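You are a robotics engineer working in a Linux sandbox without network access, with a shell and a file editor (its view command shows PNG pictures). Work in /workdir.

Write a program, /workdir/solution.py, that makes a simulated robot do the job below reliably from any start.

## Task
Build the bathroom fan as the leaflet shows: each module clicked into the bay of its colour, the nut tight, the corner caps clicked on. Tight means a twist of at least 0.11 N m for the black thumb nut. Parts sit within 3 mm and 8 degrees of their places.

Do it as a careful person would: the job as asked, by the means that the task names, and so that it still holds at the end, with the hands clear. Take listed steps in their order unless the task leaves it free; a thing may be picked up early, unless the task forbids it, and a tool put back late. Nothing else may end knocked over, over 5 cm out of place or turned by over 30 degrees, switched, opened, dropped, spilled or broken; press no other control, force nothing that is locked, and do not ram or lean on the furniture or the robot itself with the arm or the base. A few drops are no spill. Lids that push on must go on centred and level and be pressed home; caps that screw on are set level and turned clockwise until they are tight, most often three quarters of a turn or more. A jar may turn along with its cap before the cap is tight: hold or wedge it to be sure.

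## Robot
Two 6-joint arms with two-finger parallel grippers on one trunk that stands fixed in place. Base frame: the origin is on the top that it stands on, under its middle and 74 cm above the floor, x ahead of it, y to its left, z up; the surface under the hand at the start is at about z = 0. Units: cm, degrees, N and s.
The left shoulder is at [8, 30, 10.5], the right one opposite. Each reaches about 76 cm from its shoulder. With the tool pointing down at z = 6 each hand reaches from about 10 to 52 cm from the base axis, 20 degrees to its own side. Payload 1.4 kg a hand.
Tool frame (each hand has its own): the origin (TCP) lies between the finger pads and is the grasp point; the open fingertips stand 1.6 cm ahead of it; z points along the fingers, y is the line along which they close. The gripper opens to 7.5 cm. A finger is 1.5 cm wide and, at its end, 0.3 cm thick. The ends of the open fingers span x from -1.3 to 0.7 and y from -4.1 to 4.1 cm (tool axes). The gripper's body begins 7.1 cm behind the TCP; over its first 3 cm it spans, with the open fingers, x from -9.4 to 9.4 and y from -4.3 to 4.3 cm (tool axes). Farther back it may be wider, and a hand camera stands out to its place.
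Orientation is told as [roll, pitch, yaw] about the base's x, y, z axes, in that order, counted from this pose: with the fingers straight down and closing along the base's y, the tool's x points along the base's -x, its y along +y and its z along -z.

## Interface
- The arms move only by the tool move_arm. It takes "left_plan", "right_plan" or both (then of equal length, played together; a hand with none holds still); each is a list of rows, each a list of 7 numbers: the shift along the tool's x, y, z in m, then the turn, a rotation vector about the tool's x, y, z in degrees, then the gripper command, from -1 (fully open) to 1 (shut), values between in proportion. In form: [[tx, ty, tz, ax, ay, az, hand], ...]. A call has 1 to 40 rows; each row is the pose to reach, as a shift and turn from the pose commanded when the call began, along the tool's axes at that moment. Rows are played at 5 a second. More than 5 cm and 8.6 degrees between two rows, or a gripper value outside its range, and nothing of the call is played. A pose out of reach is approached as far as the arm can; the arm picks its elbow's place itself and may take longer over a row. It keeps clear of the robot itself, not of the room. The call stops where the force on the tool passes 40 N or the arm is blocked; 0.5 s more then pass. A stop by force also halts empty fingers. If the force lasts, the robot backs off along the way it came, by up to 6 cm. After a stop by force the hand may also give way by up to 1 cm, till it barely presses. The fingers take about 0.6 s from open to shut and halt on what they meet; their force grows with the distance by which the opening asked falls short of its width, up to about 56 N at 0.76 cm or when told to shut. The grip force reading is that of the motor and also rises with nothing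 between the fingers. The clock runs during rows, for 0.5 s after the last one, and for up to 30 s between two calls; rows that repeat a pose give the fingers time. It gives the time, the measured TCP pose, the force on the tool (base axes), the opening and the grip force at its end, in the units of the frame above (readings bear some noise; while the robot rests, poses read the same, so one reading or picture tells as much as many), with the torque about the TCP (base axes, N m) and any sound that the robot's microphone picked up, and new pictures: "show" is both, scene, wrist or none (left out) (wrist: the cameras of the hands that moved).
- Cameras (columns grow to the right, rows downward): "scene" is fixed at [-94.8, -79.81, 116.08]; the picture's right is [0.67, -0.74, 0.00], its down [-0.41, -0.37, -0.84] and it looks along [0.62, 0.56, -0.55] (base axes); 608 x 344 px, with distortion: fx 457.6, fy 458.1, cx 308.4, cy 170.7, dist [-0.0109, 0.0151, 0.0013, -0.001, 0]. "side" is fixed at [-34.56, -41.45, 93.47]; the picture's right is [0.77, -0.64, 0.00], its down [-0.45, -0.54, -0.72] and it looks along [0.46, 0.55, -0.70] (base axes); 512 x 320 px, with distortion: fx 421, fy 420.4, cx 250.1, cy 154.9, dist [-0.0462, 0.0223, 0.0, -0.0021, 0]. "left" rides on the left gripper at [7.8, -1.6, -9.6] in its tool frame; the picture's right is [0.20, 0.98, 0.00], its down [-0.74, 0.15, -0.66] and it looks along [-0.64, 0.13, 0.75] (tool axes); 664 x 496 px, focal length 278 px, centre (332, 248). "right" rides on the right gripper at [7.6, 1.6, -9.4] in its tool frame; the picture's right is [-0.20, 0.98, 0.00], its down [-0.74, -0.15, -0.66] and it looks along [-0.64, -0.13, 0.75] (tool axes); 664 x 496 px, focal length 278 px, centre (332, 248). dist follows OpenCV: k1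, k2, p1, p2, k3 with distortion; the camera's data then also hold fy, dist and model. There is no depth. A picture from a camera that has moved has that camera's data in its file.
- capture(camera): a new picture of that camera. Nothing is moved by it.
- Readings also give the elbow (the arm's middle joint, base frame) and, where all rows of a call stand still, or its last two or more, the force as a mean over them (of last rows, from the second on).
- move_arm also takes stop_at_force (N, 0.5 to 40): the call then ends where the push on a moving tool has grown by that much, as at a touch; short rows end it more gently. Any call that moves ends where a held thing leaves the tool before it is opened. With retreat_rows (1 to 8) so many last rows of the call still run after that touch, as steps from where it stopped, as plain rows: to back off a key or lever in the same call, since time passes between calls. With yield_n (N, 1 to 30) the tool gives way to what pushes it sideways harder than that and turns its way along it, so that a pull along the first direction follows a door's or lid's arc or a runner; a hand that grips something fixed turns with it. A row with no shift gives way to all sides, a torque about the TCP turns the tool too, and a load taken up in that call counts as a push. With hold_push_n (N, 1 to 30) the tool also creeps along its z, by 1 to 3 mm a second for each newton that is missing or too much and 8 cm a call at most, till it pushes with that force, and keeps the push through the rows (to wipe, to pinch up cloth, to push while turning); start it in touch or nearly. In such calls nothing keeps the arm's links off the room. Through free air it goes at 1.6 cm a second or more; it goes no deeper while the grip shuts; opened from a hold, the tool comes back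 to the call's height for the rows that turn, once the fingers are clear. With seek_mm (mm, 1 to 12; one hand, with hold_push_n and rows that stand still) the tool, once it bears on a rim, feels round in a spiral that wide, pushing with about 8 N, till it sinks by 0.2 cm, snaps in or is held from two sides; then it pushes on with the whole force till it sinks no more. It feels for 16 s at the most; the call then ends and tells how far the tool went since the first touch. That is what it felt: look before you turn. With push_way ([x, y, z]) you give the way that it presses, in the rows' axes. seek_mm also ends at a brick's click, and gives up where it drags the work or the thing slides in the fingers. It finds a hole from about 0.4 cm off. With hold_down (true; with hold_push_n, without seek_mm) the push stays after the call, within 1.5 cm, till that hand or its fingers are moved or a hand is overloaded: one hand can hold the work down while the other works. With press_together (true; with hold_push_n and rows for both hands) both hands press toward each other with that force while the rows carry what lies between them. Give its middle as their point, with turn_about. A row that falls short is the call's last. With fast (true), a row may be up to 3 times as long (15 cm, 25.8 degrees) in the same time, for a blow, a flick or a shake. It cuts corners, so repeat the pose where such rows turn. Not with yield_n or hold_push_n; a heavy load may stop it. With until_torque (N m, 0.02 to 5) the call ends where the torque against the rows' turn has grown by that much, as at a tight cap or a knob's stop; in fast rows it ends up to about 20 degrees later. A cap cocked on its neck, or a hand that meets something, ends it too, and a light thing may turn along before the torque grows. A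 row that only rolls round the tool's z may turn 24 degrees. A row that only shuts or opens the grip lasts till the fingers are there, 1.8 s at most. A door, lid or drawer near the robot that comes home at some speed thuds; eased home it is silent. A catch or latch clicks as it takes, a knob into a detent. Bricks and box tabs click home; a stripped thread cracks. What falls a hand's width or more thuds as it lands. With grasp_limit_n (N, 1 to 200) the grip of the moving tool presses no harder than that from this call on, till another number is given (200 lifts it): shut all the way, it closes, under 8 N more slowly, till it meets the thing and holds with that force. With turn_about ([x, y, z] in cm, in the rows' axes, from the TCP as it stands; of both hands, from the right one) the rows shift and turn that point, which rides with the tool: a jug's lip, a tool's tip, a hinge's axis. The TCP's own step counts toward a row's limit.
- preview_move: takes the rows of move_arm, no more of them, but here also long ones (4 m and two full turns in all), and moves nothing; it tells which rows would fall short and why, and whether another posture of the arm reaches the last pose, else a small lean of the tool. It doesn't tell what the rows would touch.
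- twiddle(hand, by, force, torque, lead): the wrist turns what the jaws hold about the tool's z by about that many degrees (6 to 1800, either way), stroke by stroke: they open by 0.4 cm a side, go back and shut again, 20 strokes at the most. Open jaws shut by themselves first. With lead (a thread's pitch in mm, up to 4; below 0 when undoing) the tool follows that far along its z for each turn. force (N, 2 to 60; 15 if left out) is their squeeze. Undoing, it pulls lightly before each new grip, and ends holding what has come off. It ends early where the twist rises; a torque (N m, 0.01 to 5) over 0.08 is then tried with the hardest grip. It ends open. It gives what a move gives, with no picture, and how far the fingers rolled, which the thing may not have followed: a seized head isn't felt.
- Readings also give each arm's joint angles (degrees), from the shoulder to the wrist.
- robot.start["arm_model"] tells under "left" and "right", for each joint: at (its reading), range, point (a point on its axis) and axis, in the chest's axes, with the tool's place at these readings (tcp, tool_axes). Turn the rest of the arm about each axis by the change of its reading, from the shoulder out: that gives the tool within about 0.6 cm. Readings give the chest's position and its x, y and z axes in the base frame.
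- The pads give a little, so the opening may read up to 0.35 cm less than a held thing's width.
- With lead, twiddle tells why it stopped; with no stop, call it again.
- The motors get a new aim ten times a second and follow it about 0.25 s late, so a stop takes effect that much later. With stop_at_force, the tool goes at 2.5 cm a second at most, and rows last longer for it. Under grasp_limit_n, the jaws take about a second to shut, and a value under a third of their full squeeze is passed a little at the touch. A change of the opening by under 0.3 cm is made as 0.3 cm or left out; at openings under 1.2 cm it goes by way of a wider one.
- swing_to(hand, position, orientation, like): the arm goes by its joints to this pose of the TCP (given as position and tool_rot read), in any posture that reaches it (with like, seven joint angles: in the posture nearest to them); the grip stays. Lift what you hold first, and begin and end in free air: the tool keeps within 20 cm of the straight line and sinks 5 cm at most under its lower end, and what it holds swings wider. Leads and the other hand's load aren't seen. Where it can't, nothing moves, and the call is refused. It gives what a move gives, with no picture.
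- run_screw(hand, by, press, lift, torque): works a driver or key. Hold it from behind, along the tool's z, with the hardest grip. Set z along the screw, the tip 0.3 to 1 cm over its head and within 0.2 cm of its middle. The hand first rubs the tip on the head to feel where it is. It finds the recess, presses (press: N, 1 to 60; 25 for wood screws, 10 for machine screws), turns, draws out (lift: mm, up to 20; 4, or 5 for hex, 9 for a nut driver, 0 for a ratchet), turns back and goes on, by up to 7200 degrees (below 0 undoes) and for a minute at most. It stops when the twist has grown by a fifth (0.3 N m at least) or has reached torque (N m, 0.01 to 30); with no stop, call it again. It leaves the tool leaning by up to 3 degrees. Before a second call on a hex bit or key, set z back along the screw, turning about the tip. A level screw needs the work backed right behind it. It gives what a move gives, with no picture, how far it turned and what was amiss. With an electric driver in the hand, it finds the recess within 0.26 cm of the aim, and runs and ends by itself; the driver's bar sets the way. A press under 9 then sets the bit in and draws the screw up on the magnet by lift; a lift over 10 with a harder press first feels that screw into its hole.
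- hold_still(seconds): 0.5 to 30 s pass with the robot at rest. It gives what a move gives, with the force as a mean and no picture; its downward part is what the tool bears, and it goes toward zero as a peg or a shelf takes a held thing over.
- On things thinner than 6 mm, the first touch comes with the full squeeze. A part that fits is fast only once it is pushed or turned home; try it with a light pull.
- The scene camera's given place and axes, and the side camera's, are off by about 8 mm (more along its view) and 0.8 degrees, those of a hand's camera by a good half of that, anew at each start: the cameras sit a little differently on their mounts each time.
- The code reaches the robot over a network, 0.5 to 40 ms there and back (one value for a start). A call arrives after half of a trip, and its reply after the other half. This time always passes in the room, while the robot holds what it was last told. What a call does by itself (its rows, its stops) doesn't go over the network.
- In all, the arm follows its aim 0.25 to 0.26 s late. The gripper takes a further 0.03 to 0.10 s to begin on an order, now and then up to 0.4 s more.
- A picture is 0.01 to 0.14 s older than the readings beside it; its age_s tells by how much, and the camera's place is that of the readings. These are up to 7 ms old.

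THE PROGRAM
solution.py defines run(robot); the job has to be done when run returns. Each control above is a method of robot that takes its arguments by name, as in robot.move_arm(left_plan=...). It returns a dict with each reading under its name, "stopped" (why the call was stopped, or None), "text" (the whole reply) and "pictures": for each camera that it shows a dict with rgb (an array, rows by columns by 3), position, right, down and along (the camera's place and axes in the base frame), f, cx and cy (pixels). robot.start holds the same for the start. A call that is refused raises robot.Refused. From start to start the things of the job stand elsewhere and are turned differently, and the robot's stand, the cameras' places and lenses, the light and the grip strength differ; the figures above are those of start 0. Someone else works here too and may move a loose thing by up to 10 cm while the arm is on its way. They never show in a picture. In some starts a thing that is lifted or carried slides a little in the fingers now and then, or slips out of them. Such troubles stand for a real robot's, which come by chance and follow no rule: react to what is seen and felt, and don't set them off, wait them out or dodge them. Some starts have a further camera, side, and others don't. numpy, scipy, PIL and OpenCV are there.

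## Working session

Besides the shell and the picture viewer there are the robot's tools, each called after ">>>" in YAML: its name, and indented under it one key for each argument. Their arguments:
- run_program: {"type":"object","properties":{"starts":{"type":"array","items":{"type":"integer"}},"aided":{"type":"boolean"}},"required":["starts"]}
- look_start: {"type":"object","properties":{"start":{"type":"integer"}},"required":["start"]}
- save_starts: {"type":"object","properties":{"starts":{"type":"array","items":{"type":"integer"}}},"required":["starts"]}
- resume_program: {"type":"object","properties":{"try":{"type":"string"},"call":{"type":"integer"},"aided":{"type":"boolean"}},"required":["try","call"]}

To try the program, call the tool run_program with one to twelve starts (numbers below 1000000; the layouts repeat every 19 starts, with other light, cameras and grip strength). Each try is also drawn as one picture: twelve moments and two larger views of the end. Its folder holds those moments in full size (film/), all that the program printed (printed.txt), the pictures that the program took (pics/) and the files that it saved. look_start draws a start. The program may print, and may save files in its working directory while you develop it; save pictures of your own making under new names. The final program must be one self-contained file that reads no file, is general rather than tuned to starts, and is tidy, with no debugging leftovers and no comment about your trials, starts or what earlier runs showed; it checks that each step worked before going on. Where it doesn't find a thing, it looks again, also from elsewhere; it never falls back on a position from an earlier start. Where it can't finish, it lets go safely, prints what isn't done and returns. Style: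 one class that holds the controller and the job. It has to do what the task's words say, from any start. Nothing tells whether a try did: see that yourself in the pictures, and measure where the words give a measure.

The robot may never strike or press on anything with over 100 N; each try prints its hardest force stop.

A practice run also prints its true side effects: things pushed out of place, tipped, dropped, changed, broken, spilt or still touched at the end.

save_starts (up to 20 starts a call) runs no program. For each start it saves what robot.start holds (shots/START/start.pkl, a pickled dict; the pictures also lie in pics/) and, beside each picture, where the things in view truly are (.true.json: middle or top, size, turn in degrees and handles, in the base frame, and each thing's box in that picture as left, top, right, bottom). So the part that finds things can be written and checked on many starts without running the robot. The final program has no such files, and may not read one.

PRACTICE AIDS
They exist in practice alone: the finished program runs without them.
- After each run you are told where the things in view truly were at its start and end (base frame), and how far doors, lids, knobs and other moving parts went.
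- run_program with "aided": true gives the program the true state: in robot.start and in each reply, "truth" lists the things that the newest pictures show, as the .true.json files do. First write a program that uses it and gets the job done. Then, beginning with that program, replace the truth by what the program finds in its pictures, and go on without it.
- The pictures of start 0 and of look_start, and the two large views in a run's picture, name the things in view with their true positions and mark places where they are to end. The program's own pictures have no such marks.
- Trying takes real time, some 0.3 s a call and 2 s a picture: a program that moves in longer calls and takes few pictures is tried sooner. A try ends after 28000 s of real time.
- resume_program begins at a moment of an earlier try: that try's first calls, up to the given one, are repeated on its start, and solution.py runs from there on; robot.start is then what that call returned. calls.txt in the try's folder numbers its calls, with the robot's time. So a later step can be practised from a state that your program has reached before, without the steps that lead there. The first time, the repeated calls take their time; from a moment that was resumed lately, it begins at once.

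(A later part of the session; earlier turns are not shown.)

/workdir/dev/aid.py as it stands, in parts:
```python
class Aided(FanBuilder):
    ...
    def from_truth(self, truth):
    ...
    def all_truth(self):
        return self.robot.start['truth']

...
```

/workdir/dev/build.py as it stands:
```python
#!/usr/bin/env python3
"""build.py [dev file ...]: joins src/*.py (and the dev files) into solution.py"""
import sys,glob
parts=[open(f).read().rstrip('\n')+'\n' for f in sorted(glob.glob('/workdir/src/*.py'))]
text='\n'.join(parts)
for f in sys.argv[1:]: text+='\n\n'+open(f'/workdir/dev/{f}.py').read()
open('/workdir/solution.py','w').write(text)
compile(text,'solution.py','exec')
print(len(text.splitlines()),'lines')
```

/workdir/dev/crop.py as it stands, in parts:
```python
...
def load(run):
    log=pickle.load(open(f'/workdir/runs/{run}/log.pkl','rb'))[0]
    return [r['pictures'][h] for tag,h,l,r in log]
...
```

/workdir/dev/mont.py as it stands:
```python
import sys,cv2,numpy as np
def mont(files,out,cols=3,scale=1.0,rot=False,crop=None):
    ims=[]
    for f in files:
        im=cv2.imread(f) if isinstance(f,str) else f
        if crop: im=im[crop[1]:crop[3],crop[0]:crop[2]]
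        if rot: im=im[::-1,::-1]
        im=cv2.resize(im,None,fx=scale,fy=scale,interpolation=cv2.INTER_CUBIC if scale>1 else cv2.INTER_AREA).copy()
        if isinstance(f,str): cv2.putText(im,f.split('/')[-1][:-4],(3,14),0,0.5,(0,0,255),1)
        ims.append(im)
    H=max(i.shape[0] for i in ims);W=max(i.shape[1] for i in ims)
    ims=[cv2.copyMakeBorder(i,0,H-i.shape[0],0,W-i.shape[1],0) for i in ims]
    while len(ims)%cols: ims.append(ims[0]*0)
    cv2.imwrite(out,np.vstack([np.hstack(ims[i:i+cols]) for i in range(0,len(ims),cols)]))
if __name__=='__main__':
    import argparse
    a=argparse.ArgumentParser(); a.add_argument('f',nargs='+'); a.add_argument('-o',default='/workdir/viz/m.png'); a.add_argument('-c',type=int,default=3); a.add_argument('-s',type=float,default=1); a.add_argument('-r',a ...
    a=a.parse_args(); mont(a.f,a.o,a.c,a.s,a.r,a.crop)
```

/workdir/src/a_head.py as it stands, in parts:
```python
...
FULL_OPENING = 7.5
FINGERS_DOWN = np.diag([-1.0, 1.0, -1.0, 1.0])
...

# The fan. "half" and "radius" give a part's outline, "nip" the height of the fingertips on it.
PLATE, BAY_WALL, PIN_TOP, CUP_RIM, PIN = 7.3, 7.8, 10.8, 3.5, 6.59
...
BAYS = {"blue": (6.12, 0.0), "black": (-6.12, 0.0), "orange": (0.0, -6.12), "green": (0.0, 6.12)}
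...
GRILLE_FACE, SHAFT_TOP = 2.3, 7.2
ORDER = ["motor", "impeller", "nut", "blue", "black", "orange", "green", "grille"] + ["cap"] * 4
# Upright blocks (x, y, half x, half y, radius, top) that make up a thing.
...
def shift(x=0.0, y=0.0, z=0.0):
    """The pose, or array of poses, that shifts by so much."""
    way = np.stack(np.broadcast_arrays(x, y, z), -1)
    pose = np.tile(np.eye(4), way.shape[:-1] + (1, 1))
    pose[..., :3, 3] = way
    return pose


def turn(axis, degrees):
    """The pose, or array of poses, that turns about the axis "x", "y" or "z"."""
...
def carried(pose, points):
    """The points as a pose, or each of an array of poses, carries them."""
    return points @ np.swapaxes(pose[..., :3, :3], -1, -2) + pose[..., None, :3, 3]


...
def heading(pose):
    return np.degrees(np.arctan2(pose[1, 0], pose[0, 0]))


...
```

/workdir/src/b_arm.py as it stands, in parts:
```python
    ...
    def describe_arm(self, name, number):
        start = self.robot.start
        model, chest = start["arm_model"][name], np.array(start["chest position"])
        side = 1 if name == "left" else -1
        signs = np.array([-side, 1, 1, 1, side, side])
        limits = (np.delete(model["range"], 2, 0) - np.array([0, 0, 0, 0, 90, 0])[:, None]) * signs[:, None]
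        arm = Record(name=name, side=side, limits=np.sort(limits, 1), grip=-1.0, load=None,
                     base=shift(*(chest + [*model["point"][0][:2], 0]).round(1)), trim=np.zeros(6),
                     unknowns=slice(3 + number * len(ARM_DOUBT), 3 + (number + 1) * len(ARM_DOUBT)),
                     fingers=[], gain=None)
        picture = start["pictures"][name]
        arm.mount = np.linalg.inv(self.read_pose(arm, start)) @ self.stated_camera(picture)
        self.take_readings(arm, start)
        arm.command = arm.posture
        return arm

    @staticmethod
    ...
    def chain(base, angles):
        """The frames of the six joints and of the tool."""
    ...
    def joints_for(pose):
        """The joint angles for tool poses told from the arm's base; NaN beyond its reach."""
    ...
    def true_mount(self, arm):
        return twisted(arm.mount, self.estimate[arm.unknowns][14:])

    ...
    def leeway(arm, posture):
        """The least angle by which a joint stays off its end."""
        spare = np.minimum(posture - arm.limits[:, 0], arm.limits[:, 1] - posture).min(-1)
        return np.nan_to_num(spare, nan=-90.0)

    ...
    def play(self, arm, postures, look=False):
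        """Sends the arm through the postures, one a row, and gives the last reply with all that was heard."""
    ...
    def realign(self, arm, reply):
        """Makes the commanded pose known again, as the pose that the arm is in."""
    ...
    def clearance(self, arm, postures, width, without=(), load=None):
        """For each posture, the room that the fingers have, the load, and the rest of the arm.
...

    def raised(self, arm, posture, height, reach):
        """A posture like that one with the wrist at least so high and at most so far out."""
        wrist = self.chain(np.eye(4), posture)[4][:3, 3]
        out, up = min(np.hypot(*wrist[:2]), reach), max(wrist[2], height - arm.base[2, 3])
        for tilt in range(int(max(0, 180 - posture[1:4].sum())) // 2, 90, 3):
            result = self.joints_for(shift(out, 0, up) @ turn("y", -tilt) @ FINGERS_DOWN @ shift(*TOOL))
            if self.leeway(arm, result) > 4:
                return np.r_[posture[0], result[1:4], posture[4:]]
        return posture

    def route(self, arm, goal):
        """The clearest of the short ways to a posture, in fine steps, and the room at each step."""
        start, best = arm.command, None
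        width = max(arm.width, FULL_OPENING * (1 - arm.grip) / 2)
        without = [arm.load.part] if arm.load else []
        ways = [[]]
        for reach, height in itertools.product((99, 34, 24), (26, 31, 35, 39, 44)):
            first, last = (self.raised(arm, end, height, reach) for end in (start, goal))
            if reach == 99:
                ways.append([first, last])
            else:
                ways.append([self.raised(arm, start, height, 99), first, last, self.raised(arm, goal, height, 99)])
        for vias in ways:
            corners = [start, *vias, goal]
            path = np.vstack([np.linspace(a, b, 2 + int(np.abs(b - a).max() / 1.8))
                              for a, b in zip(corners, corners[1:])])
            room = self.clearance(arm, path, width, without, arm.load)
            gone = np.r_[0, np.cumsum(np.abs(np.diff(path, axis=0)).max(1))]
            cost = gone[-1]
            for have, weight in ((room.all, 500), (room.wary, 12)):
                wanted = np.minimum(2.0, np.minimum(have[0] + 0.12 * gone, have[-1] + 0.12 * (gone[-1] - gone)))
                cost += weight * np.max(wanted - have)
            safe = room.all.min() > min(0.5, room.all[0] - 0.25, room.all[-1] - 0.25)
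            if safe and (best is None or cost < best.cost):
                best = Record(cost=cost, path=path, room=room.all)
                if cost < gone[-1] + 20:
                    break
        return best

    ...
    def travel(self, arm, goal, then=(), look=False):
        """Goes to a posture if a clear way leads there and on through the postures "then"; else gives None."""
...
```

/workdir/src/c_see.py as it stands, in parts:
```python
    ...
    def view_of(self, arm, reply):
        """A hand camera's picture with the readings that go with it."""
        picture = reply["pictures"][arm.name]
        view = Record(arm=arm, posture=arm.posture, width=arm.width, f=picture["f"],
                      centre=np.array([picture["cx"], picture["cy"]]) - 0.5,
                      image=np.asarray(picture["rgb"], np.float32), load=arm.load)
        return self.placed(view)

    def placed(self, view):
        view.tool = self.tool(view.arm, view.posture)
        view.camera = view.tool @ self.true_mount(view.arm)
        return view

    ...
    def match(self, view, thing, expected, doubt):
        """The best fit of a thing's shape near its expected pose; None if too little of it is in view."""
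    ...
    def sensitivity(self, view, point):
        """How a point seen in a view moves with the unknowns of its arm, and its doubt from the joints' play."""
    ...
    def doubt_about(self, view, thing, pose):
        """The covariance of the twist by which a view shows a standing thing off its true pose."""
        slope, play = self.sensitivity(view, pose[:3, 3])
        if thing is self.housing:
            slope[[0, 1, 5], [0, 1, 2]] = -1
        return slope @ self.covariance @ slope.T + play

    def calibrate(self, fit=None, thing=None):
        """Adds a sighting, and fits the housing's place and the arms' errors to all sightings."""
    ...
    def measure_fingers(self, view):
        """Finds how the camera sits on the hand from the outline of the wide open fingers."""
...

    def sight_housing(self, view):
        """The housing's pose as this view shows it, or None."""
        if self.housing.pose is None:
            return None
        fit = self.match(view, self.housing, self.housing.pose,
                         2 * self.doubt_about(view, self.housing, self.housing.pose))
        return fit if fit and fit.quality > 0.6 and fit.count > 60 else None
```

>>> run_program:
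  starts: [0]
  aided: true

```text
start 0: the program ran to its end; ended at 44 s after 21 calls; force stops 0; side effects: none; picture: runs/008_start0/film.png
truly, at the start (base frame, cm): fan motor middle [15.5, 42.9, 3.6], turned 175.0 degrees; grey impeller middle [20.5, 63.3, 1.2], turned 104.0 degrees; fan grille middle [32.7, 47.2, 1.9], turned -83.0 degrees; green timer module middle [18.1, -9.2, 0.9], turned -92.0 degrees; orange terminal block middle [30.6, 6.7, 0.9], turned 16.0 degrees; black capacitor middle [11.6, 6.5, 0.9], turned -110.0 degrees; blue damp sensor middle [29.2, -12.7, 0.9], turned -71.0 degrees; black thumb nut middle [7.8, 16.1, 0.7], turned 176.0 degrees; grey corner cap middle [18.1, 6.4, 0.7], turned -106.0 degrees; grey corner cap middle [26.0, 1.7, 0.7], turned 71.0 degrees; grey corner cap middle [30.5, 2.7, 0.7], turned -82.0 degrees; grey corner cap middle [28.5, 11.9, 0.7], turned 161.0 degrees; fan carton middle [52.0, -27.0, 8.5], turned -99.0 degrees; fan housing middle [26.5, 25.0, 5.9], turned -90.0 degrees; leaflet middle [57.6, 18.7, 13.3], turned -103.0 degrees
truly, at the end (base frame, cm): fan motor middle [15.5, 42.9, 3.6], turned 175.0 degrees; grey impeller middle [20.5, 63.3, 1.2], turned 104.0 degrees; fan grille middle [32.7, 47.2, 1.9], turned -83.0 degrees; green timer module middle [18.1, -9.2, 0.9], turned -92.0 degrees; orange terminal block middle [30.6, 6.7, 0.9], turned 16.0 degrees; black capacitor middle [11.6, 6.5, 0.9], turned -110.0 degrees; blue damp sensor middle [29.2, -12.7, 0.9], turned -71.0 degrees; black thumb nut middle [7.8, 16.1, 0.7], turned 176.0 degrees; grey corner cap middle [18.1, 6.4, 0.7], turned -106.0 degrees; grey corner cap middle [26.0, 1.7, 0.7], turned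 71.0 degrees; grey corner cap middle [30.5, 2.7, 0.7], turned -82.0 degrees; grey corner cap middle [28.5, 11.9, 0.7], turned 161.0 degrees; fan housing middle [26.5, 25.0, 5.9], turned -90.0 degrees; fan carton middle [52.0, -27.0, 8.5], turned -99.0 degrees; leaflet middle [57.6, 18.7, 13.3], turned -103.0 degrees
est [ 26.5  25.  -90. ] [ 0.    0.    0.    0.    0.    0.    0.    0.    0.    0.    0.    0.    0.    0.    0.67 -0.13 -0.12 -0.26 -0.26  0.13] vague 2.56
sd [31.62 31.62 31.62  1.2   1.2   0.8   0.4   0.4   1.    1.5   1.5   3.    2.5   2.    0.5   0.5   0.5   0.03  0.07  0.03  0.21  0.21  0.27]
```

```bash
cd /workdir; cat runs/008_start0/dev.txt | cut -c1-220; python3 dev/mont.py $(ls runs/008_start0/f*housing.jpg | head -6) -c 3
```

```text
#3 fingers q 0.99 [ 0.68 -0.11 -0.12 -0.35 -0.43  0.26]
#3 t=4 housing q 0.38 n 37 share 0.36 pose [175.63  49.14  -3.73] 66.4 off [149.13  24.14  -3.73  13.51  14.   154.58] sd [10.18  2.52  1.35  1.42  0.46  7.11] 3.14s
est [ 26.5  25.  -90. ] [ 0.    0.    0.    0.    0.    0.    0.    0.    0.    0.    0.    0.    0.    0.    0.66 -0.13 -0.12 -0.22 -0.21  0.11] vague 2.56
#5 fingers q 0.97 [ 0.68 -0.11 -0.12 -0.35 -0.41  0.25]
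#5 t=9 housing q 0.49 n 39 share 0.29 pose [180.2   50.49  -4.13] 71.9 off [153.7   25.49  -4.13  14.18  14.64 159.94] sd [10.14  2.42  1.31  1.4   0.44  5.56] 2.97s
est [ 26.5  25.  -90. ] [ 0.    0.    0.    0.    0.    0.    0.    0.    0.    0.    0.    0.    0.    0.    0.67 -0.13 -0.12 -0.25 -0.24  0.12] vague 2.56
#7 fingers q 0.99 [ 0.68 -0.11 -0.12 -0.35 -0.42  0.24]
#7 t=13 housing q 0.06 n 7 share 0.37 pose [42.86 40.08  1.87] -36.1 off [16.36 15.08  1.87  1.68 -5.64 53.91] sd [1.1  1.56 0.71 2.98 1.74 3.85] 3.37s
est [ 26.5  25.  -90. ] [ 0.    0.    0.    0.    0.    0.    0.    0.    0.    0.    0.    0.    0.    0.    0.67 -0.13 -0.12 -0.26 -0.26  0.13] vague 2.56
#9 t=17 housing q 0.15 n 3 share 0.07 pose [131.92  34.79   1.18] -96.4 off [105.42   9.79   1.18  -0.07  -1.94  -6.37] sd [ 9.79  3.15  1.94  3.15  5.15 24.03] 3.17s
est [ 26.5  25.  -90. ] [ 0.    0.    0.    0.    0.    0.    0.    0.    0.    0.    0.    0.    0.    0.    0.67 -0.13 -0.12 -0.26 -0.26  0.13] vague 2.56
#11 housing not in view
est [ 26.5  25.  -90. ] [ 0.    0.    0.    0.    0.    0.    0.    0.    0.    0.    0.    0.    0.    0.    0.67 -0.13 -0.12 -0.26 -0.26  0.13] vague 2.56
#13 t=26 housing q 0.15 n 49 share 0.90 pose [26.61 25.05 -0.16] -89.7 off [ 0.11  0.05 -0.16 -0.04 -0.07  0.3 ] sd [0.05 0.05 0.06 0.28 0.3  0.15] 3.32s
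est [ 26.5  25.  -90. ] [ 0.    0.    0.    0.    0.    0.    0.    0.    0.    0.    0.    0.    0.    0.    0.67 -0.13 -0.12 -0.26 -0.26  0.13] vague 2.56
#15 housing not in view
est [ 26.5  25.  -90. ] [ 0.    0.    0.    0.    0.    0.    0.    0.    0.    0.    0.    0.    0.    0.    0.67 -0.13 -0.12 -0.26 -0.26  0.13] vague 2.56
#17 t=36 housing q 0.12 n 15 share 0.45 pose [105.19  54.78   0.38] -87.2 off [78.69 29.78  0.38  0.08 -0.04  2.78] sd [9.1  3.22 1.51 2.82 2.21 3.78] 2.73s
est [ 26.5  25.  -90. ] [ 0.    0.    0.    0.    0.    0.    0.    0.    0.    0.    0.    0.    0.    0.    0.67 -0.13 -0.12 -0.26 -0.26  0.13] vague 2.56
#19 housing not in view
est [ 26.5  25.  -90. ] [ 0.    0.    0.    0.    0.    0.    0.    0.    0.    0.    0.    0.    0.    0.    0.67 -0.13 -0.12 -0.26 -0.26  0.13] vague 2.56
#21 housing not in view
est [ 26.5  25.  -90. ] [ 0.    0.    0.    0.    0.    0.    0.    0.    0.    0.    0.    0.    0.    0.    0.67 -0.13 -0.12 -0.26 -0.26  0.13] vague 2.56
sd [31.62 31.62 31.62  1.2   1.2   0.8   0.4   0.4   1.    1.5   1.5   3.    2.5   2.    0.5   0.5   0.5   0.03  0.07  0.03  0.21  0.21  0.27]
```

View /workdir/viz/m.png

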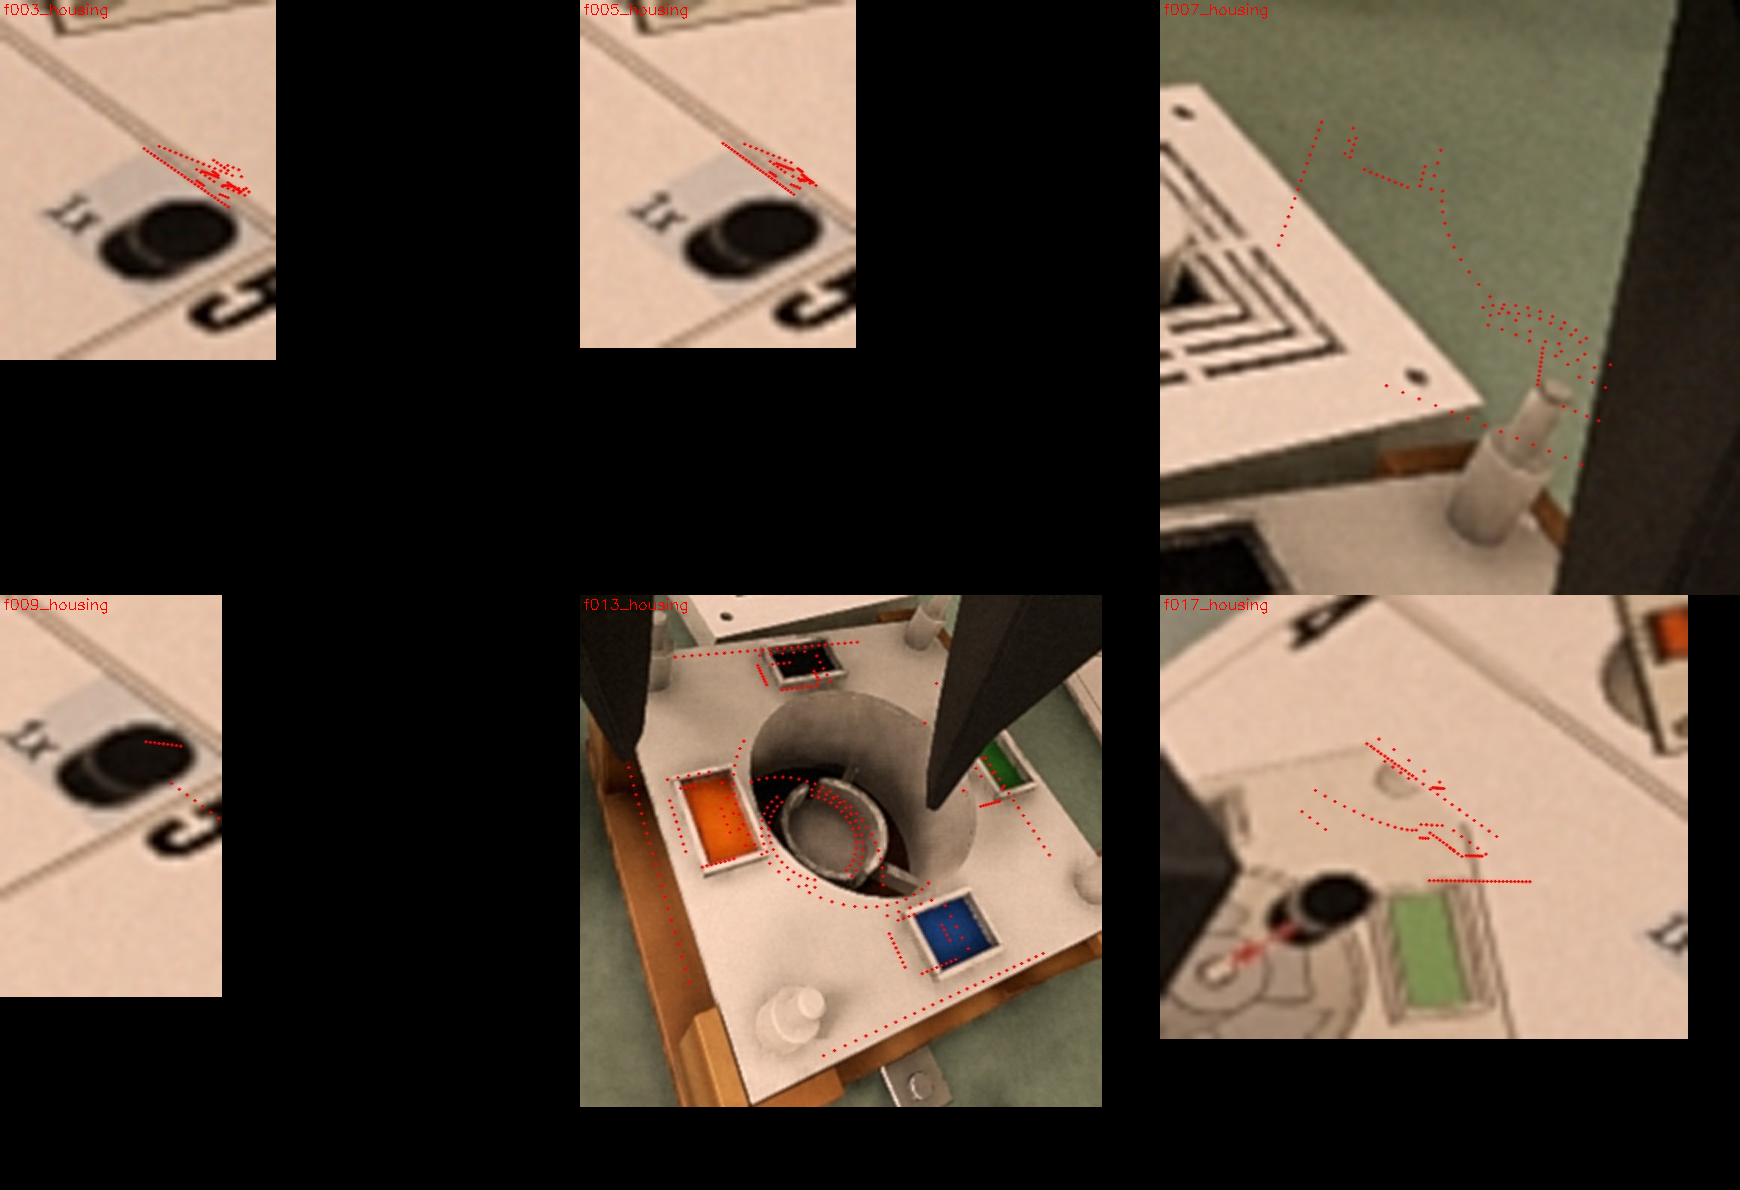

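```bash
cd /workdir; python3 - <<'E'
p='/workdir/src/c_see.py'
s=open(p).read()
a=s.index('    def sight_housing(self')
s=s[:a]+'''    def sight_housing(self, view):
        """Looks for the housing in a view, learns from it, and gives the fit or None."""
        if any(sighting.thing is self.housing for sighting in self.sightings):
            guesses = [(self.housing.pose, 2 * self.doubt_about(view, self.housing, self.housing.pose))]
        else:
            guesses = [(pose, np.diag([0.8, 0.8, 1.5, 2.5, 2.5, 3.0]) ** 2) for pose in self.spot_bays(view)]
        for pose, doubt in guesses:
            fit = self.match(view, self.housing, pose, doubt)
            if fit and fit.quality > 0.65 and fit.count > (60 if self.sightings else 130):
                if not self.sightings:
                    self.housing.pose = shift(*fit.pose[:2, 3]) @ turn("z", heading(fit.pose))
                    self.estimate[:3] = *fit.pose[:2, 3], heading(fit.pose)
                self.calibrate(fit, self.housing)
                return fit
        return None
'''
open(p,'w').write(s)
p='/workdir/src/a_head.py'
s=open(p).read()
s=s.replace('''ORDER = [''','''BAY_COLOURS = {"blue": (0.12, 0.3, 0.6), "black": (0.08, 0.08, 0.08), "orange": (1.0, 0.5, 0.1), "green": (0.15, 0.48, 0.15)}
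ORDER = [''')
s=s.replace('''# The fan. "half"''','''# The map of the table: its corner, its cells along x and y, and their size.
MAP_CORNER, MAP_SHAPE, CELL = np.array([-36.0, -96.0]), (448, 768), 0.25

# The fan. "half"''')
open(p,'w').write(s)
p='/workdir/src/b_arm.py'
s=open(p).read()
a=s.index('    def raised(self'); b=s.index('    def route(self')
s=s[:a]+'''    def in_plane(self, arm, out, up, least_tilt):
        """Shoulder, elbow and wrist angles for a TCP so far out and up, the hand tilted forward as need be."""
        tilts = np.asarray(least_tilt)[..., None] + np.arange(0, 75, 3)
        postures = self.joints_for(shift(np.asarray(out)[..., None], 0, np.asarray(up)[..., None] - arm.base[2, 3])
                                   @ turn("y", -tilts) @ FINGERS_DOWN)
        postures[np.abs(postures[..., 0]) > 1] = np.nan
        first = np.argmax(self.leeway(arm, postures) > 5, -1)
        return np.take_along_axis(postures, first[..., None, None], -2)[..., 0, 1:4]

    def raised(self, arm, posture, height, reach):
        """A posture like that one with the hand at least so high and at most so far out."""
        out, _, up = self.chain(shift(z=arm.base[2, 3]), posture * [0, 1, 1, 1, 0, 0])[-1][:3, 3]
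        bends = self.in_plane(arm, min(out, reach), max(up, height), (180 - posture[1:4].sum()) / 2)
        result = np.r_[posture[0], bends, posture[4:]]
        return result if self.leeway(arm, result) > 0 else posture

'''+s[b:]
s=s.replace("itertools.product((99, 34, 24), (26, 31, 35, 39, 44))","itertools.product((99, 36, 26), (8, 12, 16, 21, 27, 34))")
s=s.replace('''        arm.command = arm.posture
        return arm
''','''        arm.command, arm.lookouts = arm.posture, self.lookouts(arm)
        return arm
''')
open(p,'w').write(s)
E
cat > src/d_find.py <<'E'
    # ------------------------------------------------------------------ choosing views

    def lookouts(self, arm, count=12000):
        """A wide choice of postures to take pictures from, and the camera's poses there."""
        low, high = [-140, 14, 7, -12, -35, -110], [140, 56, 36, 35, 35, 110]
        bearing, out, up, tilt, lean, roll = np.random.default_rng(0).uniform(low, high, (count, 6)).T
        bends = np.tile(self.in_plane(arm, *(values[:count // 12] for values in (out, up, tilt))), (12, 1))
        postures = np.c_[bearing, bends, lean, roll]
        return postures[self.leeway(arm, postures) > 4]

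    def in_free_view(self, arm, postures, points):
        """For each posture, which of the points the camera sees past the open hand, and from how far."""
        tool = self.tool(arm, postures)
        eye = (tool @ self.true_mount(arm))[:, None, :3, 3]
        rays = (points - eye) @ tool[:, :3, :3]
        ahead, aside = (np.degrees(np.arctan2(sign * rays[..., k], rays[..., 2])) for k, sign in ((0, -1), (1, arm.side)))
        free = (ahead > 4) & (aside > -38) & (aside < 42) & ((ahead < 33) | (ahead < 50) & (np.abs(aside - 8) < 14))
        distance = np.linalg.norm(rays, axis=-1)
        return free & (eye[..., 2] - points[..., 2] > 0.55 * distance), distance

    def vagueness(self, arm):
        """How far the hand may be from where it is believed to be."""
        view = self.placed(Record(arm=arm, posture=arm.posture))
        slope = self.sensitivity(view, view.tool[:3, 3])[0][:3]
        return float(np.sqrt(np.trace(slope @ self.covariance @ slope.T)))

    def view_from(self, arm, postures):
        """Takes a picture from the first of the postures that is clear and within reach; None if none is."""
        for batch in np.array_split(postures[:600], 10):
            if not len(batch):
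                break
            room = self.clearance(arm, batch, FULL_OPENING, [arm.load.part] if arm.load else [], arm.load)
            for posture in batch[(room.all > 2 + self.vagueness(arm)) & (room.wary > 1)][:3]:
                reply = self.travel(arm, posture, look=True)
                if reply is not None:
                    return self.view_of(arm, reply)
        return None

    def learn_arm(self, arm, count):
        """Views the housing from the postures that tell the most about the arm's errors."""
        for _ in range(count):
            free, distance = self.in_free_view(arm, arm.lookouts, carried(self.housing.pose, np.array([[0, 0, PLATE]])))
            postures = arm.lookouts[(free & (distance > 14) & (distance < 30))[:, 0]][:200]
            worth = []
            for posture in postures:
                view = self.placed(Record(arm=arm, posture=posture))
                noise = self.sensitivity(view, self.housing.pose[:3, 3])[1] + np.diag([0.03] * 3 + [0.15] * 3) ** 2
                doubt = self.doubt_about(view, self.housing, self.housing.pose)
                worth.append(np.linalg.slogdet(doubt + noise)[1] - np.linalg.slogdet(noise)[1]
                             - np.abs(posture - arm.posture).max() / 100)
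            view = self.view_from(arm, postures[np.argsort(worth)[::-1]])
            if view is None:
                break
            if len(arm.fingers) < 3:
                self.measure_fingers(view)
            self.sight_housing(view)

    # ------------------------------------------------------------------ finding things by their colours

    def overhead(self, view, layers, height, step=1):
        """A picture, or layers made from it, as it falls on the map at that height; zero outside of it."""
        size = step * CELL
        to_world = np.array([[0, size, MAP_CORNER[0]], [size, 0, MAP_CORNER[1]], [0, 0, height], [0, 0, 1]])
        lens = np.array([[view.f, 0, view.centre[0]], [0, view.f, view.centre[1]], [0, 0, 1]])
        mapping = lens @ np.linalg.inv(view.camera)[:3] @ to_world
        rows, columns = np.indices([count // step for count in MAP_SHAPE], np.float32)
        x, y, depth = np.float32(mapping[:, 0, None, None] * columns + mapping[:, 1, None, None] * rows
                                 + mapping[:, 2, None, None])
        x[depth < 1] = -1e4
        return cv2.remap(layers, x / np.maximum(depth, 1), y / np.maximum(depth, 1), cv2.INTER_LINEAR)

    def spot_bays(self, view):
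        """The likeliest poses of the housing, judged by the colours of its bays."""
        found = []
        for height in (-3.0, 0.0, 3.0):
            image = cv2.blur(self.overhead(view, view.image, PLATE + height, 2), (2, 2))
            colours = image / (cv2.dilate(image, np.ones((9, 9))) + 10)
            likeness = {name: np.maximum(1 - np.linalg.norm(colours - np.float32(colour), axis=2) / 0.5, 0)
                        * (0.3 if name == "black" else 1) * image.any(2) for name, colour in BAY_COLOURS.items()}
            for yaw in range(0, 360, 6):
                places = carried(turn("z", yaw), np.array([[*BAYS[name], 0] for name in likeness]))[:, :2]
                score = sum(np.roll(layer, -np.round(place / (2 * CELL)).astype(int), (0, 1))
                            for layer, place in zip(likeness.values(), places))
                best = np.array(np.unravel_index(np.argmax(score), score.shape))
                found.append((score.max(), shift(*(MAP_CORNER + (best - 0.5) * 2 * CELL), height) @ turn("z", yaw)))
        found.sort(key=lambda entry: -entry[0])
        return [pose for score, pose in found[:3] if score > 1.3]
E
python3 dev/build.py spy aid main ex6
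```

```text
1097 lines
```

>>> run_program:
  starts: [0]
  aided: true

```text
start 0: the program ran to its end; ended at 34 s after 25 calls; force stops 0; side effects: none; picture: runs/009_start0/film.png
truly, at the start (base frame, cm): fan motor middle [15.5, 42.9, 3.6], turned 175.0 degrees; grey impeller middle [20.5, 63.3, 1.2], turned 104.0 degrees; fan grille middle [32.7, 47.2, 1.9], turned -83.0 degrees; green timer module middle [18.1, -9.2, 0.9], turned -92.0 degrees; orange terminal block middle [30.6, 6.7, 0.9], turned 16.0 degrees; black capacitor middle [11.6, 6.5, 0.9], turned -110.0 degrees; blue damp sensor middle [29.2, -12.7, 0.9], turned -71.0 degrees; black thumb nut middle [7.8, 16.1, 0.7], turned 176.0 degrees; grey corner cap middle [18.1, 6.4, 0.7], turned -106.0 degrees; grey corner cap middle [26.0, 1.7, 0.7], turned 71.0 degrees; grey corner cap middle [30.5, 2.7, 0.7], turned -82.0 degrees; grey corner cap middle [28.5, 11.9, 0.7], turned 161.0 degrees; fan carton middle [52.0, -27.0, 8.5], turned -99.0 degrees; fan housing middle [26.5, 25.0, 5.9], turned -90.0 degrees; leaflet middle [57.6, 18.7, 13.3], turned -103.0 degrees
truly, at the end (base frame, cm): grey impeller middle [20.5, 63.3, 1.2], turned 104.0 degrees; fan grille middle [32.7, 47.2, 1.9], turned -83.0 degrees; green timer module middle [18.1, -9.2, 0.9], turned -92.0 degrees; orange terminal block middle [30.6, 6.7, 0.9], turned 16.0 degrees; black capacitor middle [11.6, 6.5, 0.9], turned -110.0 degrees; blue damp sensor middle [29.2, -12.7, 0.9], turned -71.0 degrees; black thumb nut middle [7.8, 16.1, 0.7], turned 176.0 degrees; grey corner cap middle [18.1, 6.4, 0.7], turned -106.0 degrees; grey corner cap middle [26.0, 1.7, 0.7], turned 71.0 degrees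; grey corner cap middle [30.5, 2.7, 0.7], turned -82.0 degrees; grey corner cap middle [28.5, 11.9, 0.7], turned 161.0 degrees; fan carton middle [52.0, -27.0, 8.5], turned -99.0 degrees; fan housing middle [26.5, 25.0, 5.9], turned -90.0 degrees; leaflet middle [57.6, 18.7, 13.3], turned -103.0 degrees
est [ 25.1   25.03 -89.73] [-0.   -0.   -0.67  0.25 -1.02  0.05  0.94 -0.41  4.31  0.18 -0.99  0.48 -0.03 -0.09  0.62 -0.13 -0.13 -0.25 -0.28  0.11] vague 1.77
sd [1.2  1.24 1.   1.2  1.2  0.19 0.11 0.12 0.99 0.13 0.51 0.46 0.12 0.28 0.22 0.47 0.35 0.03 0.06 0.03 0.08 0.1  0.25]
```

```bash
cd /workdir; cat runs/009_start0/dev.txt | cut -c1-220; python3 dev/mont.py $(ls runs/009_start0/f*housing.jpg | head -4) -c 2
```

```text
#3 fingers q 0.99 [ 0.69 -0.1  -0.13 -0.32 -0.43  0.3 ]
#3 t=4 housing q 0.97 n 263 share 0.75 pose [27.55 24.35 -0.08] -89.1 off [ 0.3  -0.4  -0.08 -1.17 -3.48  0.93] sd [0.01 0.01 0.01 0.07 0.07 0.04] 0.40s
est [ 25.4   25.09 -89.47] [ 0.   -0.    0.08  0.02  0.03  0.    0.48  0.48  2.45  0.42 -0.42  0.   -0.    0.    0.67 -0.12 -0.13 -0.2  -0.2   0.13] vague 1.89
#6 fingers q 0.96 [ 0.67 -0.11 -0.13 -0.34 -0.33  0.27]
#6 t=11 housing q 0.94 n 295 share 0.88 pose [25.36 25.75 -0.05] -89.3 off [-0.04  0.66 -0.05  0.93  0.64  0.21] sd [0.01 0.01 0.01 0.07 0.09 0.05] 0.15s
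est [ 25.25  25.25 -89.92] [ 0.    0.   -0.06 -0.24 -0.63  0.01  0.7   0.73  2.55  0.24 -1.08 -0.13  0.06  0.16  0.65 -0.12 -0.13 -0.39 -0.08  0.05] vague 1.75
#10 fingers q 0.99 [ 0.67 -0.11 -0.12 -0.33 -0.28  0.27]
#10 t=17 housing q 0.92 n 303 share 0.95 pose [25.43 24.81  0.18] -90.1 off [ 0.19 -0.44  0.18 -0.41  0.33 -0.19] sd [0.02 0.01 0.02 0.08 0.07 0.06] 0.05s
est [ 25.12  25.21 -89.97] [ 0.   -0.   -0.76 -0.26 -0.87 -0.01  0.89 -0.78  4.13  0.42 -1.12  0.07 -0.02  0.11  0.65 -0.12 -0.14 -0.41 -0.16  0.07] vague 1.72
#13 t=23 housing q 0.91 n 185 share 0.57 pose [25.48 24.46  0.03] -90.0 off [ 0.36 -0.75  0.03 -1.19 -0.42 -0.04] sd [0.01 0.02 0.02 0.11 0.13 0.05] 0.04s
est [ 25.06  25.04 -89.83] [-0.   -0.   -0.62  0.11 -1.08 -0.02  0.96 -0.2   4.1   0.26 -0.89  0.26  0.1   0.02  0.65 -0.11 -0.14 -0.27 -0.36  0.12] vague 1.76
#15 t=24 housing q 0.90 n 182 share 0.56 pose [25.19 24.82  0.01] -89.9 off [ 0.13 -0.22  0.01 -0.35 -0.19 -0.04] sd [0.01 0.02 0.02 0.11 0.12 0.05] 0.04s
est [ 25.05  25.02 -89.81] [-0.   -0.   -0.6   0.18 -1.1  -0.01  0.97 -0.11  4.1   0.23 -0.85  0.28  0.12 -0.01  0.65 -0.11 -0.14 -0.24 -0.4   0.13] vague 1.76
#17 t=26 housing q 0.92 n 186 share 0.56 pose [25.11 24.9  -0.  ] -89.8 off [ 0.06 -0.12 -0.   -0.19 -0.09  0.02] sd [0.01 0.02 0.02 0.11 0.12 0.05] 0.03s
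est [ 25.05  25.01 -89.79] [-0.   -0.   -0.59  0.2  -1.11 -0.01  0.97 -0.08  4.1   0.22 -0.84  0.29  0.12 -0.02  0.65 -0.11 -0.14 -0.23 -0.41  0.14] vague 1.76
#19 t=28 housing q 0.95 n 297 share 0.89 pose [25.01 25.11 -0.14] -89.5 off [-0.04  0.1  -0.14  0.16  0.38  0.25] sd [0.01 0.01 0.01 0.07 0.08 0.04] 0.06s
est [ 25.08  25.03 -89.77] [-0.    0.   -0.6   0.18 -1.07  0.04  1.01 -0.15  4.14  0.21 -0.91  0.55 -0.02 -0.05  0.63 -0.12 -0.14 -0.26 -0.35  0.13] vague 1.73
#21 t=29 housing q 0.96 n 299 share 0.89 pose [25.07 25.08 -0.07] -89.5 off [-0.01  0.05 -0.07 -0.01  0.19  0.24] sd [0.01 0.01 0.01 0.07 0.08 0.04] 0.05s
est [ 25.09  25.04 -89.77] [-0.   -0.   -0.61  0.17 -1.07  0.04  1.02 -0.2   4.17  0.21 -0.95  0.6  -0.06 -0.05  0.63 -0.13 -0.13 -0.26 -0.33  0.12] vague 1.73
#23 t=33 housing q 0.88 n 114 share 0.37 pose [24.99 24.97  0.01] -89.5 off [-0.1  -0.07  0.01 -0.25  0.24  0.22] sd [0.01 0.03 0.03 0.11 0.13 0.1 ] 0.03s
est [ 25.1   25.03 -89.75] [-0.    0.   -0.65  0.22 -1.03  0.04  0.96 -0.34  4.27  0.19 -0.97  0.52 -0.04 -0.08  0.62 -0.13 -0.13 -0.26 -0.29  0.11] vague 1.77
#25 t=34 housing q 0.88 n 113 share 0.37 pose [25.   24.99  0.  ] -89.5 off [-0.1  -0.04  0.   -0.16  0.2   0.2 ] sd [0.01 0.03 0.03 0.1  0.12 0.1 ] 0.02s
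est [ 25.1   25.03 -89.73] [-0.   -0.   -0.67  0.25 -1.02  0.05  0.94 -0.41  4.31  0.18 -0.99  0.48 -0.03 -0.09  0.62 -0.13 -0.13 -0.25 -0.28  0.11] vague 1.77
sd [1.2  1.24 1.   1.2  1.2  0.19 0.11 0.12 0.99 0.13 0.51 0.46 0.12 0.28 0.22 0.47 0.35 0.03 0.06 0.03 0.08 0.1  0.25]
```

```bash
cd /workdir; python3 - <<'E'
p='/workdir/src/d_find.py'
s=open(p).read()
a=s.index('    def vagueness(self'); b=s.index('    def view_from(self')
s=s[:a]+'''    def vagueness(self, arm):
        """How far the hand may be from where it is believed to be."""
        return 2.0 / (1 + sum(sighting.view.arm is arm for sighting in self.sightings))

'''+s[b:]
open(p,'w').write(s)
E
cat >> dev/aid.py <<'E'

    def dump(self, name='state.pkl'):
        d = {k: v for k, v in vars(self).items() if k != 'robot'}
        pickle.dump(d, open(name, 'wb'))
E
cat > dev/ex7.py <<'E'
def main(b, spy):
    b.from_truth(b.all_truth())
    arm = b.arms[0]
    b.realign(arm, spy.start)
    b.learn_arm(arm, 2)
    free, distance = b.in_free_view(arm, arm.lookouts, carried(b.housing.pose, np.array([[0, 0, PLATE]])))
    postures = arm.lookouts[(free & (distance > 12) & (distance < 36))[:, 0]]
    print(len(postures))
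    for k in range(36):
        view = b.view_from(arm, postures[k * 3:])
        if view is None: break
        q = arm.posture
        if k < 8:
            f1 = b.match(view, b.housing, b.housing.pose, 2 * b.doubt_about(view, b.housing, b.housing.pose))
            view = b.view_of(arm, b.play(arm, [arm.command] * 2, True))
            print('moved', arm.posture - q)
        b.sight_housing(view)
    b.dump()
E
python3 dev/build.py spy aid main ex7
```

```text
1109 lines
```

>>> run_program:
  starts: [0,1]
  aided: true

```text
start 0: the program ran to its end; ended at 141 s after 100 calls; force stops 0; side effects: none; picture: runs/010_start0/film.png
truly, at the start (base frame, cm): fan motor middle [15.5, 42.9, 3.6], turned 175.0 degrees; grey impeller middle [20.5, 63.3, 1.2], turned 104.0 degrees; fan grille middle [32.7, 47.2, 1.9], turned -83.0 degrees; green timer module middle [18.1, -9.2, 0.9], turned -92.0 degrees; orange terminal block middle [30.6, 6.7, 0.9], turned 16.0 degrees; black capacitor middle [11.6, 6.5, 0.9], turned -110.0 degrees; blue damp sensor middle [29.2, -12.7, 0.9], turned -71.0 degrees; black thumb nut middle [7.8, 16.1, 0.7], turned 176.0 degrees; grey corner cap middle [18.1, 6.4, 0.7], turned -106.0 degrees; grey corner cap middle [26.0, 1.7, 0.7], turned 71.0 degrees; grey corner cap middle [30.5, 2.7, 0.7], turned -82.0 degrees; grey corner cap middle [28.5, 11.9, 0.7], turned 161.0 degrees; fan carton middle [52.0, -27.0, 8.5], turned -99.0 degrees; fan housing middle [26.5, 25.0, 5.9], turned -90.0 degrees; leaflet middle [57.6, 18.7, 13.3], turned -103.0 degrees
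truly, at the end (base frame, cm): fan motor middle [15.5, 42.9, 3.6], turned 175.0 degrees; grey impeller middle [20.5, 63.3, 1.2], turned 104.0 degrees; fan grille middle [32.7, 47.2, 1.9], turned -83.0 degrees; green timer module middle [18.1, -9.2, 0.9], turned -92.0 degrees; orange terminal block middle [30.6, 6.7, 0.9], turned 16.0 degrees; black capacitor middle [11.6, 6.5, 0.9], turned -110.0 degrees; blue damp sensor middle [29.2, -12.7, 0.9], turned -71.0 degrees; black thumb nut middle [7.8, 16.1, 0.7], turned 176.0 degrees; grey corner cap middle [18.1, 6.4, 0.7], turned -106.0 degrees; grey corner cap middle [26.0, 1.7, 0.7], turned 71.0 degrees; grey corner cap middle [30.5, 2.7, 0.7], turned -82.0 degrees; grey corner cap middle [28.5, 11.9, 0.7], turned 161.0 degrees; fan carton middle [52.0, -27.0, 8.5], turned -99.0 degrees; fan housing middle [26.5, 25.0, 5.9], turned -90.0 degrees; leaflet middle [57.6, 18.7, 13.3], turned -103.0 degrees
sing q 0.79 n 234 share 0.84 pose [24.83 24.8   0.05] -90.0 off [-0.15 -0.21  0.05 -0.3   0.2  -0.05] sd [0.02 0.02 0.03 0.1  0.09 0.1 ] 0.02s
#100 t=141 housing q 0.87 n 303 share 1.00 pose [25.07 25.07  0.16] -89.9 off [ 0.1   0.06  0.16  0.01 -0.13  0.04] sd [0.01 0.02 0.02 0.07 0.07 0.06] 0.03s

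start 1: the program ran to its end; ended at 136 s after 96 calls; force stops 0; side effects: none; picture: runs/010_start1/film.png
truly, at the start (base frame, cm): fan motor middle [12.3, 14.4, 3.6], turned 134.0 degrees; grey impeller middle [22.3, 70.7, 1.2], turned -177.0 degrees; fan grille middle [26.6, 51.1, 1.9], turned -76.0 degrees; green timer module middle [42.0, 33.9, 0.9], turned -145.0 degrees; orange terminal block middle [32.8, 5.2, 0.9], turned -164.0 degrees; black capacitor middle [39.6, 5.2, 0.9], turned 2.0 degrees; blue damp sensor middle [0.5, 19.5, 0.9], turned -130.0 degrees; black thumb nut middle [37.7, 12.1, 0.7], turned 112.0 degrees; grey corner cap middle [39.8, 0.0, 0.7], turned 98.0 degrees; grey corner cap middle [14.3, -1.0, 0.7], turned 162.0 degrees; grey corner cap middle [25.8, 3.0, 0.7], turned 105.0 degrees; grey corner cap middle [13.7, 8.1, 0.7], turned 164.0 degrees; fan carton middle [52.0, -27.0, 8.5], turned -99.0 degrees; fan housing middle [26.5, 25.0, 5.9], turned -90.0 degrees; leaflet middle [58.7, 24.0, 13.3], turned -96.0 degrees
truly, at the end (base frame, cm): fan motor middle [12.3, 14.4, 3.6], turned 134.0 degrees; grey impeller middle [22.3, 70.7, 1.2], turned -177.0 degrees; fan grille middle [26.6, 51.1, 1.9], turned -76.0 degrees; green timer module middle [42.0, 33.9, 0.9], turned -145.0 degrees; orange terminal block middle [32.8, 5.2, 0.9], turned -164.0 degrees; black capacitor middle [39.6, 5.2, 0.9], turned 2.0 degrees; blue damp sensor middle [0.5, 19.5, 0.9], turned -130.0 degrees; black thumb nut middle [37.7, 12.1, 0.7], turned 112.0 degrees; grey corner cap middle [39.8, 0.0, 0.7], turned 98.0 degrees; grey corner cap middle [14.3, -1.0, 0.7], turned 162.0 degrees; grey corner cap middle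 [25.8, 3.0, 0.7], turned 105.0 degrees; grey corner cap middle [13.7, 8.1, 0.7], turned 164.0 degrees; fan carton middle [52.0, -27.0, 8.5], turned -99.0 degrees; fan housing middle [26.5, 25.0, 5.9], turned -90.0 degrees; leaflet middle [58.7, 24.0, 13.3], turned -96.0 degrees
  #96 move_arm: head pan, tilt: [38.9, 59.0]
#96 t=136 housing q 0.95 n 326 share 1.00 pose [27.51 24.87  0.03] -90.0 off [ 0.03 -0.2   0.03 -0.14 -0.1  -0.14] sd [0.01 0.01 0.01 0.09 0.09 0.05] 0.03s
```

```bash
cd /workdir; ls runs; cat runs/010_start0/dev.txt | sed 's/ sd \[.*//' | cut -c1-200 | head -32; tail -5 runs/011_start1/dev.txt
```

```text
002_start0
003_start0
004_start0
005_start0
006_start0
007_start0
008_start0
009_start0
010_start0
010_start1
#3 fingers q 1.00 [ 0.66 -0.11 -0.12 -0.34 -0.3   0.24]
#3 t=5 housing q 0.93 n 300 share 0.90 pose [26.77 23.99  0.25] -89.1 off [-0.48  0.24  0.25 -2.02 -2.61  0.97]
#6 fingers q 0.99 [ 0.67 -0.11 -0.12 -0.34 -0.32  0.27]
#6 t=9 housing q 0.88 n 204 share 0.72 pose [25.49 25.92  0.06] -88.8 off [0.21 0.84 0.06 1.   0.57 0.38]
415
#8 t=11 housing q 0.87 n 289 share 0.97 pose [25.18 25.27 -0.15] -89.4 off [ 0.07  0.12 -0.15  0.08  0.09 -0.03]
moved [-0.03 -0.   -0.02  0.02  0.01  0.03]
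#9 t=12 housing q 0.88 n 292 share 0.97 pose [25.17 25.26 -0.15] -89.4 off [ 0.06  0.11 -0.15  0.08  0.1  -0.01]
#11 t=14 housing q 0.93 n 260 share 0.77 pose [25.34 24.93 -0.01] -89.4 off [ 0.25 -0.22 -0.01 -0.55 -0.42  0.18]
moved [-0.01  0.03 -0.03  0.    0.    0.01]
#12 t=15 housing q 0.94 n 261 share 0.77 pose [25.34 24.92 -0.02] -89.4 off [ 0.25 -0.22 -0.02 -0.53 -0.41  0.18]
#14 t=19 housing q 0.95 n 203 share 0.61 pose [25.01 25.08 -0.05] -89.5 off [-0.08 -0.01 -0.05 -0.04  0.13  0.27]
moved [ 0.1  -0.14  0.11 -0.01 -0.09  0.  ]
#15 t=20 housing q 0.92 n 199 share 0.62 pose [25.04 25.09 -0.03] -89.4 off [-0.05  0.   -0.03 -0.07  0.13  0.33]
#17 t=22 housing q 0.92 n 144 share 0.44 pose [25.13 25.11  0.  ] -89.8 off [ 0.05  0.03  0.    0.15 -0.04 -0.04]
moved [-0.04 -0.03  0.01 -0.03 -0.07  0.01]
#18 t=23 housing q 0.92 n 144 share 0.43 pose [25.09 25.08 -0.02] -89.7 off [ 0.01 -0.   -0.02  0.05  0.03  0.03]
#20 t=25 housing q 0.90 n 301 share 0.93 pose [25.19 24.66  0.01] -89.8 off [ 0.11 -0.42  0.01 -0.5  -0.32 -0.08]
moved [-0.03  0.01 -0.01  0.    0.01  0.03]
#21 t=26 housing q 0.91 n 303 share 0.93 pose [25.18 24.65  0.01] -89.8 off [ 0.1  -0.43  0.01 -0.51 -0.3  -0.08]
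#24 t=28 housing q 0.93 n 300 share 0.92 pose [25.1  24.96 -0.  ] -89.7 off [ 0.05 -0.12 -0.   -0.17  0.04  0.1 ]
moved [ 0.   -0.03  0.03 -0.01 -0.   -0.  ]
#25 t=29 housing q 0.94 n 306 share 0.92 pose [25.09 24.95 -0.  ] -89.7 off [ 0.04 -0.12 -0.   -0.2   0.06  0.1 ]
#27 t=33 housing q 0.94 n 225 share 0.68 pose [25.02 25.23 -0.07] -89.7 off [-0.04  0.19 -0.07  0.16  0.11  0.12]
moved [ 0.02 -0.06  0.03 -0.07 -0.04 -0.01]
#28 t=34 housing q 0.93 n 223 share 0.68 pose [25.06 25.22 -0.07] -89.7 off [-0.    0.17 -0.07  0.14  0.04  0.11]
#30 t=36 housing q 0.89 n 313 share 0.97 pose [25.03 24.93  0.03] -89.6 off [-0.01 -0.12  0.03 -0.18  0.02  0.17]
moved [ 0.06  0.01 -0.01 -0.01  0.01  0.04]
#31 t=37 housing q 0.89 n 314 share 0.97 pose [25.05 24.96  0.03] -89.6 off [ 0.01 -0.08  0.03 -0.15 -0.02  0.16]
#34 t=42 housing q 0.84 n 291 share 0.97 pose [25.11 25.05  0.02] -89.8 off [ 0.06  0.01  0.02 -0.11  0.01 -0.11]
#37 t=48 housing q 0.90 n 234 share 0.74 pose [25.1  24.96  0.01] -89.7 off [ 0.05 -0.08  0.01 -0.18 -0.01  0.07]
#39 t=52 housing q 0.82 n 240 share 0.96 pose [25.   25.12  0.03] -89.8 off [-0.06  0.1   0.03  0.1   0.13 -0.08]tail: cannot open 'runs/011_start1/dev.txt' for reading: No such file or directory
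```

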